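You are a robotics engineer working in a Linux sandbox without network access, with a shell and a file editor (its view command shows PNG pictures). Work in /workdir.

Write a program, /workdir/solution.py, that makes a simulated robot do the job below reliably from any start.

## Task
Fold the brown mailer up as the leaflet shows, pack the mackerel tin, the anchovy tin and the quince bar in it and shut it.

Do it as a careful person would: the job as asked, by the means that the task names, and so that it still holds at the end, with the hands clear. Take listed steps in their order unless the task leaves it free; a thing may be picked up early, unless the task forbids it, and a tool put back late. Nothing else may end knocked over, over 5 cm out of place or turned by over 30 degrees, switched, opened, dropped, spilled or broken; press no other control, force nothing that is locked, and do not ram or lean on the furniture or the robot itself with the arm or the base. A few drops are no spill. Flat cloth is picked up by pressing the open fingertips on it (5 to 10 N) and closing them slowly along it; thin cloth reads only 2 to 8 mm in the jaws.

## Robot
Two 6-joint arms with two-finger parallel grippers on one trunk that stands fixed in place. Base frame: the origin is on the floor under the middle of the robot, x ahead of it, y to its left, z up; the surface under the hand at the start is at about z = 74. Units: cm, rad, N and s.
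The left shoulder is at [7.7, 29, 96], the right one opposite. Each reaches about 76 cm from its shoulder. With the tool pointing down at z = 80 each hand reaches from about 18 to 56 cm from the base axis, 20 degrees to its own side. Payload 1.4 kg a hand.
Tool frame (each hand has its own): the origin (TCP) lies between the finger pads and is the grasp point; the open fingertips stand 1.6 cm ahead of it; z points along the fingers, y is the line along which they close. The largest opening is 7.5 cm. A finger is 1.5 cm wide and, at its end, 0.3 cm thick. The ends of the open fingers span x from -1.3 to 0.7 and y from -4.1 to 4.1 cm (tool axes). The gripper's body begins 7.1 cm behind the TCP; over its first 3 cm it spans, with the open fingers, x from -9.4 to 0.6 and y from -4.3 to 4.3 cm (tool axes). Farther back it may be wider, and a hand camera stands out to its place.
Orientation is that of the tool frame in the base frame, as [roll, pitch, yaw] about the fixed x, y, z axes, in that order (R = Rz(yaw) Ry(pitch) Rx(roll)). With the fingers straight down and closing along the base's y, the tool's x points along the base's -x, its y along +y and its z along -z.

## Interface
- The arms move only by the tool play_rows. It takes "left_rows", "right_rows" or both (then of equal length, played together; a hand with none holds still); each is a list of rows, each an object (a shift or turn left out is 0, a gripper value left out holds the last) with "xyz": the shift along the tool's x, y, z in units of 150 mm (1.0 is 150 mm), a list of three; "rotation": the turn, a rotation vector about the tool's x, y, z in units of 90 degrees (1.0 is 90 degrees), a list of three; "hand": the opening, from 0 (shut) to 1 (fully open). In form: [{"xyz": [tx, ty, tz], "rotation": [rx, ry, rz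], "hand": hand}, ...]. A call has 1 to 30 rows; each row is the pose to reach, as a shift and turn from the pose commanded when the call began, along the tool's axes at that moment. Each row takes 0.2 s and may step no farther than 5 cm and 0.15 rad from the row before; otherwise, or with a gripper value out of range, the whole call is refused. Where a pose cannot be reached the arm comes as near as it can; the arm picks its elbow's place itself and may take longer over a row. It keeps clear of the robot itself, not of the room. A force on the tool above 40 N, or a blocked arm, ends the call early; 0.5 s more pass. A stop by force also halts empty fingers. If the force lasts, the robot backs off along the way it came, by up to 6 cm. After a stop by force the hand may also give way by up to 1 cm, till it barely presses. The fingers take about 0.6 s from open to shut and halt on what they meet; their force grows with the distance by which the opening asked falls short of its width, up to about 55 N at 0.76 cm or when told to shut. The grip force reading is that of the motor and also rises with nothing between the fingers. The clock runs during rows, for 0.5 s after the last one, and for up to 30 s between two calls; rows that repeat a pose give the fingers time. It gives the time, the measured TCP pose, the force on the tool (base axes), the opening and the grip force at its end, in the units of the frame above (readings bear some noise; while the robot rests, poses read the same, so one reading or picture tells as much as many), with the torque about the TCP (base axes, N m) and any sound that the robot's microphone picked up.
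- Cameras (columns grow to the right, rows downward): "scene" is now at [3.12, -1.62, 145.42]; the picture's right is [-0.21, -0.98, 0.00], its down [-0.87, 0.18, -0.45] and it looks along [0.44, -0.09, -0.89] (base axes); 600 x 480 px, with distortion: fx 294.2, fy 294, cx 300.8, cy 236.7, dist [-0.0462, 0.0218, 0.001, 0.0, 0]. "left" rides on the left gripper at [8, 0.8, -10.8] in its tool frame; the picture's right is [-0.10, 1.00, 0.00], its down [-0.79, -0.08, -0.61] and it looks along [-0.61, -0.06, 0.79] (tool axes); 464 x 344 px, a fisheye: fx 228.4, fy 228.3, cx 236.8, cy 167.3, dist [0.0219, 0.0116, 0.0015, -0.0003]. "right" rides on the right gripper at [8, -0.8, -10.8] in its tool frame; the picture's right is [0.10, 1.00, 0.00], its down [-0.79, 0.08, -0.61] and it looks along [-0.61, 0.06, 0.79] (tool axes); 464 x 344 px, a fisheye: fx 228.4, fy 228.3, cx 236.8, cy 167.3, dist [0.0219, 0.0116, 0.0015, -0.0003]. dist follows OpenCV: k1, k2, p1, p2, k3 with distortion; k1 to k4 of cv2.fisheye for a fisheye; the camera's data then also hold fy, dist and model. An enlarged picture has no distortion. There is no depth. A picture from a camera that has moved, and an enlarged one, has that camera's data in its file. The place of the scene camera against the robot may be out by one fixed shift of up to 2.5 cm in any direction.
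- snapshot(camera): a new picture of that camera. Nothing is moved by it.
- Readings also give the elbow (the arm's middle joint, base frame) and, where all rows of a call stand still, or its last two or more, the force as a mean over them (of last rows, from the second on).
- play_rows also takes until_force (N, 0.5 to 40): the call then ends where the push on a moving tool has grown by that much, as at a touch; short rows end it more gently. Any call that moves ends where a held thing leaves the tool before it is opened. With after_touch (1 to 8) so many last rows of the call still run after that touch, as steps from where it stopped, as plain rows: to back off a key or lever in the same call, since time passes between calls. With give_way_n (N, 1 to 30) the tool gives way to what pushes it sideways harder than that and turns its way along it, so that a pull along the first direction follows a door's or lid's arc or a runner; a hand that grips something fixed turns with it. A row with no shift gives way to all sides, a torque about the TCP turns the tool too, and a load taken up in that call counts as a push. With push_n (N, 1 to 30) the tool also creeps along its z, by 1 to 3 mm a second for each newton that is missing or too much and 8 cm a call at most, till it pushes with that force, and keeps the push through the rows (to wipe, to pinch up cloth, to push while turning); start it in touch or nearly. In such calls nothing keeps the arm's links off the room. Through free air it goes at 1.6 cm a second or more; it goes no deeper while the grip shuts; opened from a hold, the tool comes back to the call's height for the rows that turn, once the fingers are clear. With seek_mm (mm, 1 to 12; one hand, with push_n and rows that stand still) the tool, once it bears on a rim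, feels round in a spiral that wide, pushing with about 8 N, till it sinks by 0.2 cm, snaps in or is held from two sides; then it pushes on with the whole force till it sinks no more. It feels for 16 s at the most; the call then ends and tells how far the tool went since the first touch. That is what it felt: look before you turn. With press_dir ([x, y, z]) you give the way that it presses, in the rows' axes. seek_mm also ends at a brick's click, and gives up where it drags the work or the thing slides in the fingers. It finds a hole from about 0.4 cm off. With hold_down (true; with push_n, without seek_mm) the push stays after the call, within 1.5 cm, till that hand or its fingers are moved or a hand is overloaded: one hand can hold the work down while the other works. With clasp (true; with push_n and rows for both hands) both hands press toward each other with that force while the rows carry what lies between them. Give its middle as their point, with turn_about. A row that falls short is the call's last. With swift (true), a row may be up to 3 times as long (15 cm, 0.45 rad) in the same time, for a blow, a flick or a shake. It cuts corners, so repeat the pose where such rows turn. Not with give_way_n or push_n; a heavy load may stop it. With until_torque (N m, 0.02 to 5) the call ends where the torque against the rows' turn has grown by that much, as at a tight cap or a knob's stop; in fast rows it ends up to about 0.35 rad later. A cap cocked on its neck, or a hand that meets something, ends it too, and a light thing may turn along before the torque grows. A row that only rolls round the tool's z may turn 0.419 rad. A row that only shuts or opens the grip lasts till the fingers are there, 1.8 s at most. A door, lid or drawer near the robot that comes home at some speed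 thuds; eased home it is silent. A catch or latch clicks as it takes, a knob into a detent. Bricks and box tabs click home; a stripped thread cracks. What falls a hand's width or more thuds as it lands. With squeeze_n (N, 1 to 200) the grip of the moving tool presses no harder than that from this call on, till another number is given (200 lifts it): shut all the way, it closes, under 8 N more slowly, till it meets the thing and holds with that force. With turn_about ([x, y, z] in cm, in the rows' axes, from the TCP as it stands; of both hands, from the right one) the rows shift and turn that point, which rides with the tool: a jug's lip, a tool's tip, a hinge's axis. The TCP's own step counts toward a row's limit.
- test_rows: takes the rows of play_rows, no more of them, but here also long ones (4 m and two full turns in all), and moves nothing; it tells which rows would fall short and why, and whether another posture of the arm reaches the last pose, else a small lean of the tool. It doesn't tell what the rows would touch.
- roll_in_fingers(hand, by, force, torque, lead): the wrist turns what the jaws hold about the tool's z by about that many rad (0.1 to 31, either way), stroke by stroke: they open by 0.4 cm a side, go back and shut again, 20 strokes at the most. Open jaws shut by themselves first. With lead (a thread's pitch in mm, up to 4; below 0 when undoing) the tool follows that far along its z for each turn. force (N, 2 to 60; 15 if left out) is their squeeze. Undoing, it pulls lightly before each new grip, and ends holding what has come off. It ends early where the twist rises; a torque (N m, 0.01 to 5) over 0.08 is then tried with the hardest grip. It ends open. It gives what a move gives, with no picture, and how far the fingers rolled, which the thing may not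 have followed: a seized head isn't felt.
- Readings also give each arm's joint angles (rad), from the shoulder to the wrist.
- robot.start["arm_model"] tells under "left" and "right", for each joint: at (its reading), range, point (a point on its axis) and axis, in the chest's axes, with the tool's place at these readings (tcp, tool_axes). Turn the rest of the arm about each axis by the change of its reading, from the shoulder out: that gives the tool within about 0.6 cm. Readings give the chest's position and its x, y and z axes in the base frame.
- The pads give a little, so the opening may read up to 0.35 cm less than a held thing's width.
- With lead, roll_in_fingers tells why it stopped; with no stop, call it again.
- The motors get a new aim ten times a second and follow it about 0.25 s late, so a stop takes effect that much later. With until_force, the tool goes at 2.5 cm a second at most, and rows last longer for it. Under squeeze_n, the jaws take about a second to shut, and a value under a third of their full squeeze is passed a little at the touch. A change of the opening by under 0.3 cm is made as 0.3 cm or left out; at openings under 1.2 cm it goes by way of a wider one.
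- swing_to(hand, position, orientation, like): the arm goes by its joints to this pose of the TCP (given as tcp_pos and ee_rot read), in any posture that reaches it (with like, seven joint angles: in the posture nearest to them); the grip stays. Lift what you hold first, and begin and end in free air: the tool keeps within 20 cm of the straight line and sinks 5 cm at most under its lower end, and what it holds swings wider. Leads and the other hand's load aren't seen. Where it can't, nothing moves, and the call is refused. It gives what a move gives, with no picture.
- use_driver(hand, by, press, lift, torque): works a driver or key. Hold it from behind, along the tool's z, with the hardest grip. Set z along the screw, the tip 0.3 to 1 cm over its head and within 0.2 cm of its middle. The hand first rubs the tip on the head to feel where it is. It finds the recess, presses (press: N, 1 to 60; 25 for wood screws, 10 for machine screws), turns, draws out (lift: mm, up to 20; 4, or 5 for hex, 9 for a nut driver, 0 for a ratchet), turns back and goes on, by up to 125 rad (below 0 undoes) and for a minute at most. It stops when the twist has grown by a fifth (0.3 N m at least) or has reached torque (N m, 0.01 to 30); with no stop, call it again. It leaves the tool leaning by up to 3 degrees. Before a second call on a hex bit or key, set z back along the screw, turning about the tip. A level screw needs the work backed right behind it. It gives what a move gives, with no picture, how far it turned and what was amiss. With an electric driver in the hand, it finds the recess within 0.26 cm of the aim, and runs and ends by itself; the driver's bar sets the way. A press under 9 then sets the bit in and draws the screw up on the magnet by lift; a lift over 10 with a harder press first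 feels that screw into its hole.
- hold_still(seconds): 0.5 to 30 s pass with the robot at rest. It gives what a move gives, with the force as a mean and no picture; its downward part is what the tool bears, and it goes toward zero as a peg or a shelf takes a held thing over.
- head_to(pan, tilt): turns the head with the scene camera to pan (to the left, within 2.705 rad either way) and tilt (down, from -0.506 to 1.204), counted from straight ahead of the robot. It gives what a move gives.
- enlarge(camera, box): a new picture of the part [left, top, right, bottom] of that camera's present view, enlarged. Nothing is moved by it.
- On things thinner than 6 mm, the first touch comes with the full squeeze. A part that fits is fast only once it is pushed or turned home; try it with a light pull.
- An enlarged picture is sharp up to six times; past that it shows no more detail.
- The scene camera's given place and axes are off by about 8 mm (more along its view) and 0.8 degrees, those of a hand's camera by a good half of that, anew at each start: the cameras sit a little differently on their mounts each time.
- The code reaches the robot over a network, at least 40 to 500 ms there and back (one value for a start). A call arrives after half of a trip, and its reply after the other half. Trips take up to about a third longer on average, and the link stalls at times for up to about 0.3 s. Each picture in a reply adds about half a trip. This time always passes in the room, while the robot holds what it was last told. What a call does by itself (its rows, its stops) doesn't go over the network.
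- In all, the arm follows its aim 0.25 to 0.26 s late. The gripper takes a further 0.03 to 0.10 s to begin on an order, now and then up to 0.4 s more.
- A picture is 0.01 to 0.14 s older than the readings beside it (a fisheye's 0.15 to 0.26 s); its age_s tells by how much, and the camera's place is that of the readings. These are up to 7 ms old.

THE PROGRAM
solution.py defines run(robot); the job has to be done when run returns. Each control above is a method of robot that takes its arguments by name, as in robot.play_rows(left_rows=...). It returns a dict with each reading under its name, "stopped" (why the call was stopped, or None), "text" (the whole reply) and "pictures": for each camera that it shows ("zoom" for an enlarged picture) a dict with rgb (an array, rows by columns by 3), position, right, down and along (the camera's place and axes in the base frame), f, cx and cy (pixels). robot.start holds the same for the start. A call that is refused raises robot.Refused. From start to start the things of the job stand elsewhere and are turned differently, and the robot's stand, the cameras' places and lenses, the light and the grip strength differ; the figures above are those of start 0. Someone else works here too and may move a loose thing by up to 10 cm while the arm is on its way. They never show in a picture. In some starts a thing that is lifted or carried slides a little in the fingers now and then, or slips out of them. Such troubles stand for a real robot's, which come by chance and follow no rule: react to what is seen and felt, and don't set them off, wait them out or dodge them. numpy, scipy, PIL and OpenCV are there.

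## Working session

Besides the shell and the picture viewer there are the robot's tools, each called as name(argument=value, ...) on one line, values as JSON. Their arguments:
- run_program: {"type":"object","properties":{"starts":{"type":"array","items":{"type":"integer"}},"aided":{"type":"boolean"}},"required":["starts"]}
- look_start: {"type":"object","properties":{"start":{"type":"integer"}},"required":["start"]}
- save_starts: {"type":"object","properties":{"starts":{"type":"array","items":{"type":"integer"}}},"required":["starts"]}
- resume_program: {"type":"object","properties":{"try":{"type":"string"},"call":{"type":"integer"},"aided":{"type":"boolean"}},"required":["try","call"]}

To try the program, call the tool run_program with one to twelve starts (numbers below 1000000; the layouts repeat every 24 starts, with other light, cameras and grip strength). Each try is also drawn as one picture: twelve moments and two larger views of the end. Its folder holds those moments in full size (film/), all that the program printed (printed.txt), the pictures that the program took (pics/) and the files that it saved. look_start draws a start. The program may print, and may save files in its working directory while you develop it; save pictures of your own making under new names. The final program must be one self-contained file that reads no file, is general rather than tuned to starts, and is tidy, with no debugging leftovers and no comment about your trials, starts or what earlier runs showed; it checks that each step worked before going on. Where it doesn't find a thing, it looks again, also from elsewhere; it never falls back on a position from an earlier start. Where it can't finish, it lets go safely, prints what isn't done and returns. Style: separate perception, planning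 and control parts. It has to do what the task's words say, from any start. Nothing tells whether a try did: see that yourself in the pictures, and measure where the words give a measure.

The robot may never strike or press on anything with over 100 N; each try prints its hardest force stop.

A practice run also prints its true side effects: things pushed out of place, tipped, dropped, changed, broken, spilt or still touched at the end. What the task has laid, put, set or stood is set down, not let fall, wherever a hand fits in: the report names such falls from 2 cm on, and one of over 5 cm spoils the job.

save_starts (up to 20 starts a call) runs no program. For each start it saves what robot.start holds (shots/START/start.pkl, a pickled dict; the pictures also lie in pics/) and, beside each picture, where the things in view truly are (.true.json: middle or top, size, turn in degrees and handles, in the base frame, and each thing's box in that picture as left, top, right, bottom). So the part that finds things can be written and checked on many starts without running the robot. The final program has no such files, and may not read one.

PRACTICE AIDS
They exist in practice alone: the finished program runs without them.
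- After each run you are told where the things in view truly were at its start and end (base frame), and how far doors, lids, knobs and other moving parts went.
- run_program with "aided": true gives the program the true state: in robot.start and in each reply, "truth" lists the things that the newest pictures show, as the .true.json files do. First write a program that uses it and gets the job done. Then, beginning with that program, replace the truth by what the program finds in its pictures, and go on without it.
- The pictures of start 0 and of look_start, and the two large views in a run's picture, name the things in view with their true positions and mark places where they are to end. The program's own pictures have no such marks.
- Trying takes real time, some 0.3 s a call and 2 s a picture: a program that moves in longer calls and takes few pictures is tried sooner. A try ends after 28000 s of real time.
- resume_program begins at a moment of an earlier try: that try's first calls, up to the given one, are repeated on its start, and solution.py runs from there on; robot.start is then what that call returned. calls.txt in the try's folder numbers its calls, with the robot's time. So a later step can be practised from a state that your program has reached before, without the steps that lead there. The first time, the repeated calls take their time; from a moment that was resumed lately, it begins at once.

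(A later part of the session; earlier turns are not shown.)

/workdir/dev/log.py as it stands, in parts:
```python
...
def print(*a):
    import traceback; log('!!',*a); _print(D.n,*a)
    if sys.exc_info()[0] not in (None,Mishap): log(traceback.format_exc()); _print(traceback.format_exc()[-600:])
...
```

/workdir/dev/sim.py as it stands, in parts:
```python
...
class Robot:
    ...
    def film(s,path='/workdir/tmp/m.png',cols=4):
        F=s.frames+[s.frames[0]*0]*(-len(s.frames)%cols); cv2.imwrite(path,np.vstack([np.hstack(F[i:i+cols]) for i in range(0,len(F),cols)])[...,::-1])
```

View /workdir/tmp/m.png

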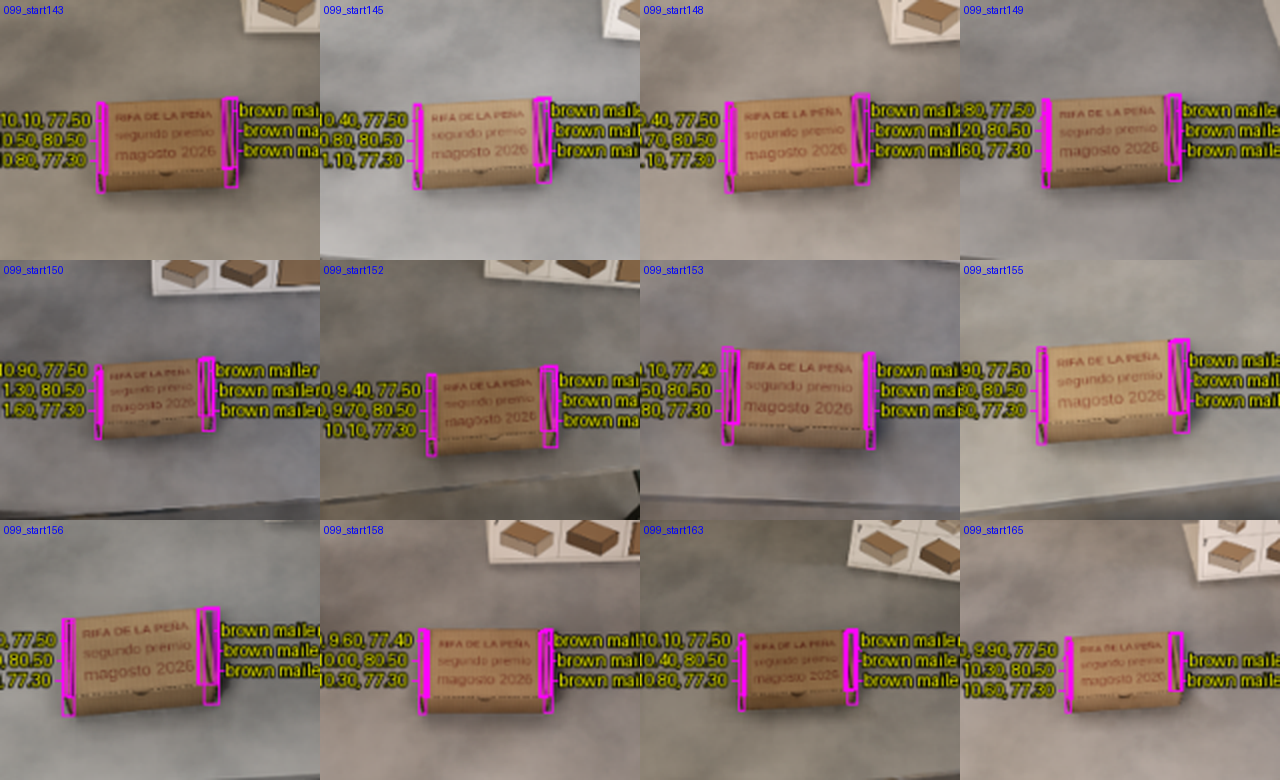

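```bash
cd /workdir && cat tmp/ends.py; ls; ls -d */099_* 2>/dev/null; for d in */099_*; do echo "== $d"; cat $d/printed.txt | tail -8; done
```

```text
import sys,glob
from PIL import Image, ImageDraw
ds=sorted(glob.glob('runs/'+sys.argv[1]),key=lambda d:int(d.split('start')[1]))
W=Image.new('RGB',(1280,((len(ds)+3)//4)*260))
for i,d in enumerate(ds):
    im=Image.open(d+'/film.png').crop((240,725,400,855)).resize((320,260),Image.LANCZOS)
    ImageDraw.Draw(im).text((4,4),d.split('/')[-1],fill=(0,0,255))
    W.paste(im,((i%4)*320,(i//4)*260))
W.save('tmp/m.png')
__pycache__
dev
log.txt
pics
py
runs
shots
solution.py
src
start0
tmp
runs/099_start143
runs/099_start145
runs/099_start148
runs/099_start149
runs/099_start150
runs/099_start152
runs/099_start153
runs/099_start155
runs/099_start156
runs/099_start158
runs/099_start163
runs/099_start165
== runs/099_start143
The mailer is folded, packed and shut.
== runs/099_start145
The mailer is folded, packed and shut.
== runs/099_start148
The mailer is folded, packed and shut.
== runs/099_start149
The mailer is folded, packed and shut.
== runs/099_start150
Trying to pack the quince bar: the quince bar is no longer where it was seen.
The mailer is folded, packed and shut.
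== runs/099_start152
The mailer is folded, packed and shut.
== runs/099_start153
Trying to raise the front wall: the left fingers, 0.0 cm apart, do not hold the front wall.
The mailer is folded, packed and shut.
== runs/099_start155
The mailer is folded, packed and shut.
== runs/099_start156
Trying to raise the front wall: the left fingers, 0.0 cm apart, do not hold the front wall.
The mailer is folded, packed and shut.
== runs/099_start158
The mailer is folded, packed and shut.
== runs/099_start163
Trying to pack the mackerel tin: the mackerel tin is no longer where it was seen.
The mailer is folded, packed and shut.
== runs/099_start165
The mailer is folded, packed and shut.
```

```bash
cd /workdir && ls runs/099_start143 runs/099_start143/film && python3 - <<'E'
import glob
from PIL import Image, ImageDraw
ds=sorted(glob.glob('runs/099_*'))
W=Image.new('RGB',(1800,4*400))
for i,d in enumerate(ds):
    fs=sorted(glob.glob(d+'/film/*'))
    im=Image.open(fs[-1]).convert('RGB')
    if i==0: print(fs, im.size, Image.open(d+'/film.png').size)
    im.thumbnail((600,400))
    ImageDraw.Draw(im).text((4,4),d.split('/')[-1],fill=(255,0,0))
    W.paste(im,((i%3)*600,(i//3)*400))
W.save('tmp/ends_wide.png')
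E
grep -nE "open\(|truth|pickle|imwrite|\.save\(|np\.load" solution.py
```

```text
runs/099_start143:
calls.txt
film
film.png
pics
printed.txt
solution.py

runs/099_start143/film:
00_0s.png
01_42s.png
02_103s.png
03_140s.png
04_172s.png
05_235s.png
06_367s.png
07_462s.png
08_575s.png
09_652s.png
10_813s.png
11_915s.png
['runs/099_start143/film/00_0s.png', 'runs/099_start143/film/01_42s.png', 'runs/099_start143/film/02_103s.png', 'runs/099_start143/film/03_140s.png', 'runs/099_start143/film/04_172s.png', 'runs/099_start143/film/05_235s.png', 'runs/099_start143/film/06_367s.png', 'runs/099_start143/film/07_462s.png', 'runs/099_start143/film/08_575s.png', 'runs/099_start143/film/09_652s.png', 'runs/099_start143/film/10_813s.png', 'runs/099_start143/film/11_915s.png'] (640, 400) (1280, 1000)
```

View /workdir/tmp/ends_wide.png

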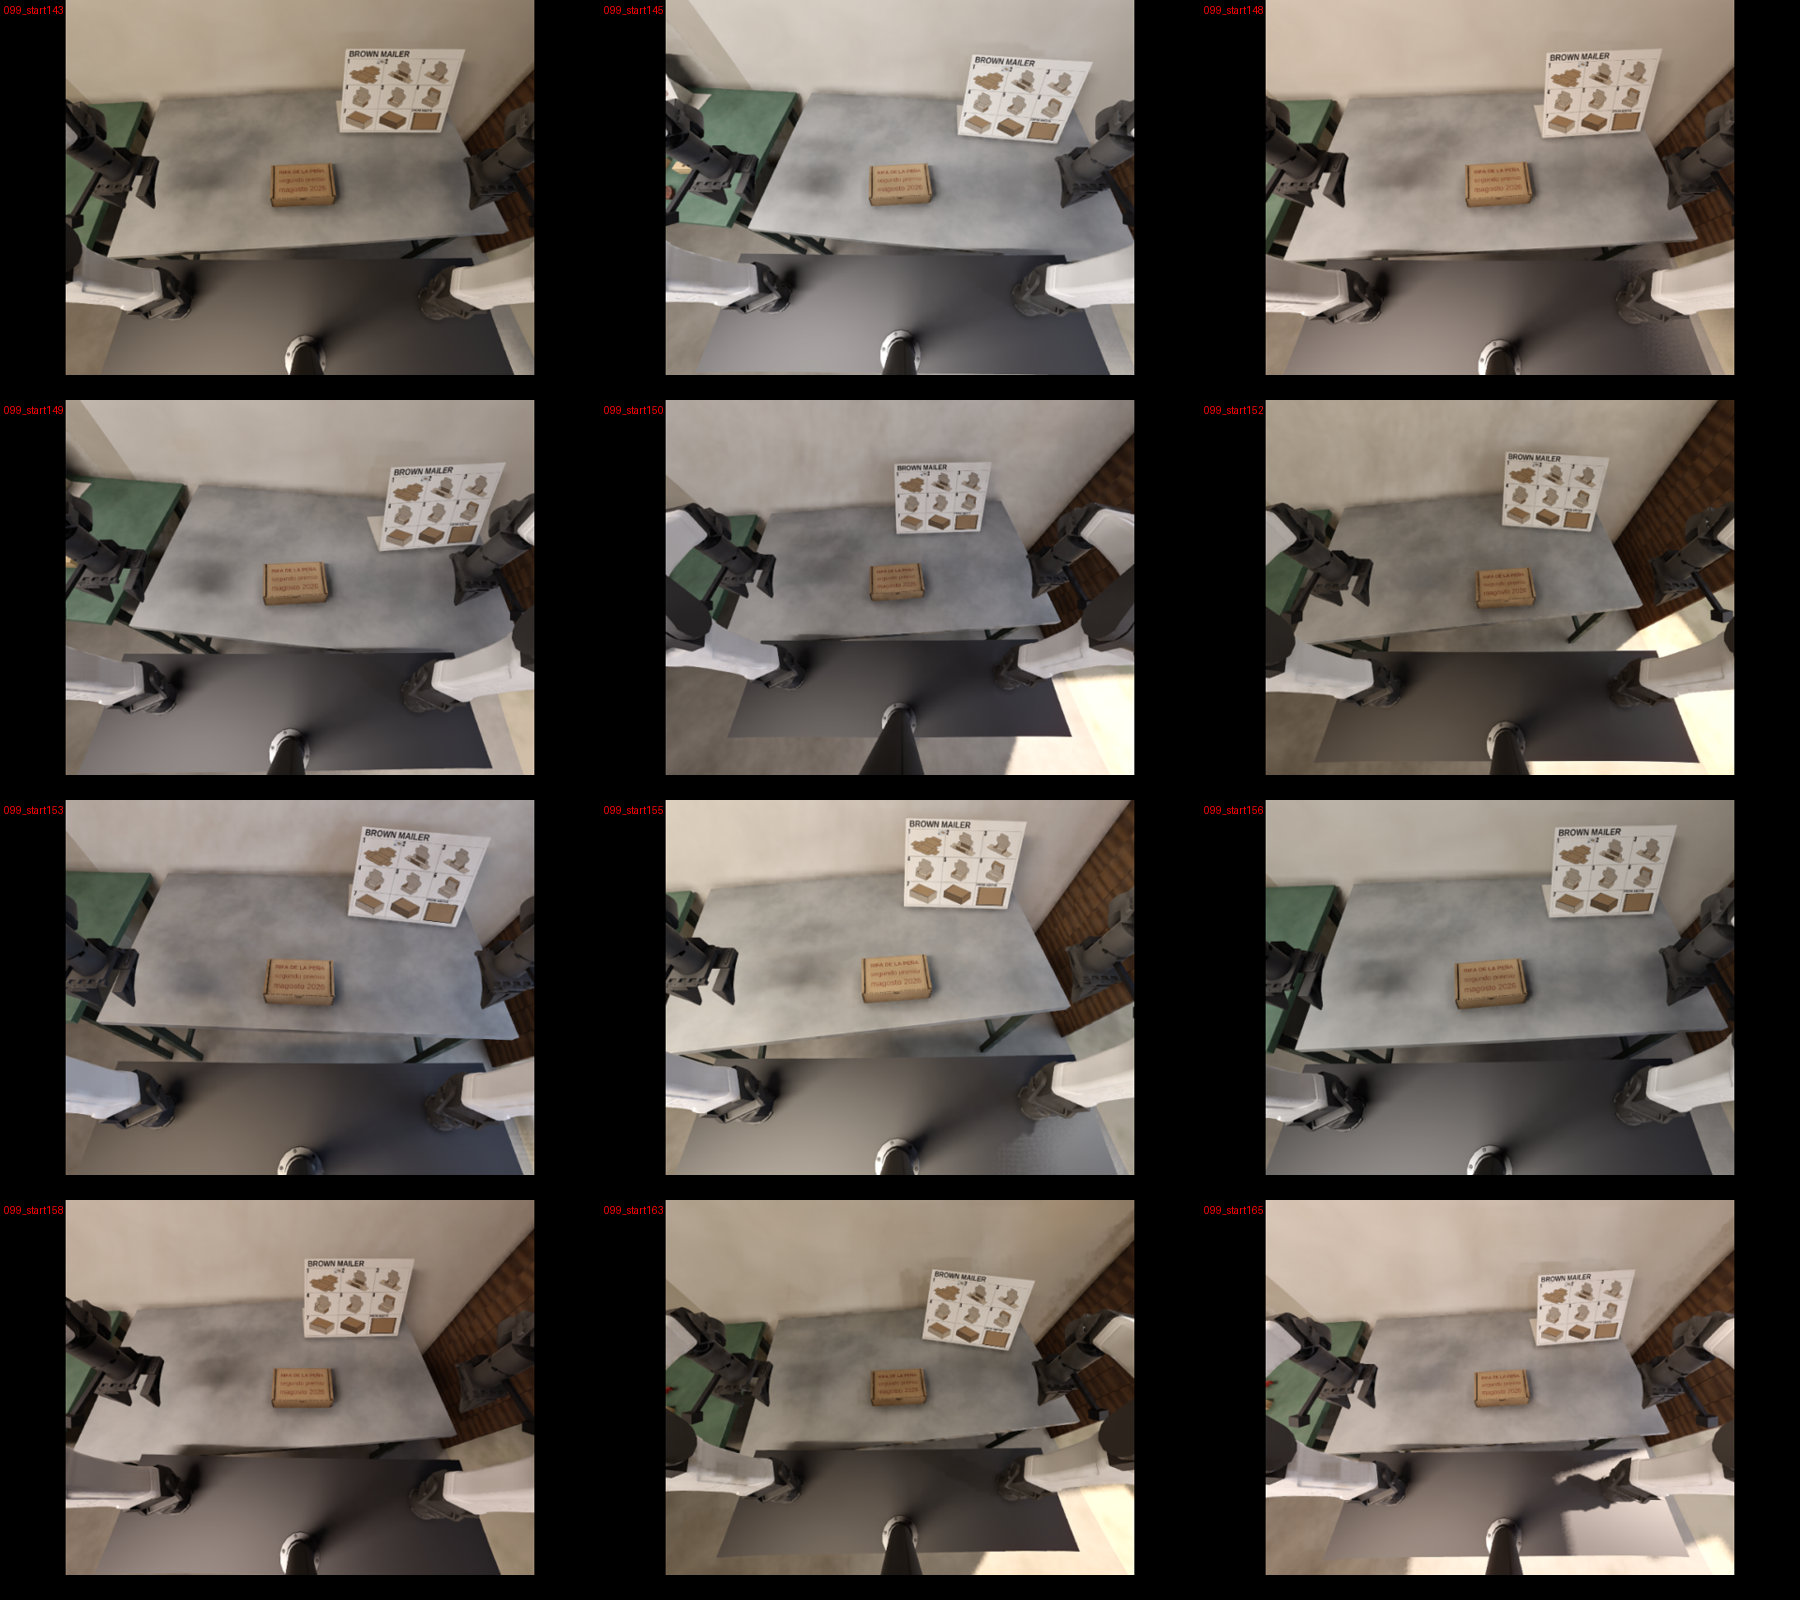

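```bash
cd /workdir && for d in runs/099_*; do cmp $d/solution.py solution.py && echo "$d ran this file"; done
```

```text
runs/099_start143 ran this file
runs/099_start145 ran this file
runs/099_start148 ran this file
runs/099_start149 ran this file
runs/099_start150 ran this file
runs/099_start152 ran this file
runs/099_start153 ran this file
runs/099_start155 ran this file
runs/099_start156 ran this file
runs/099_start158 ran this file
runs/099_start163 ran this file
runs/099_start165 ran this file
```

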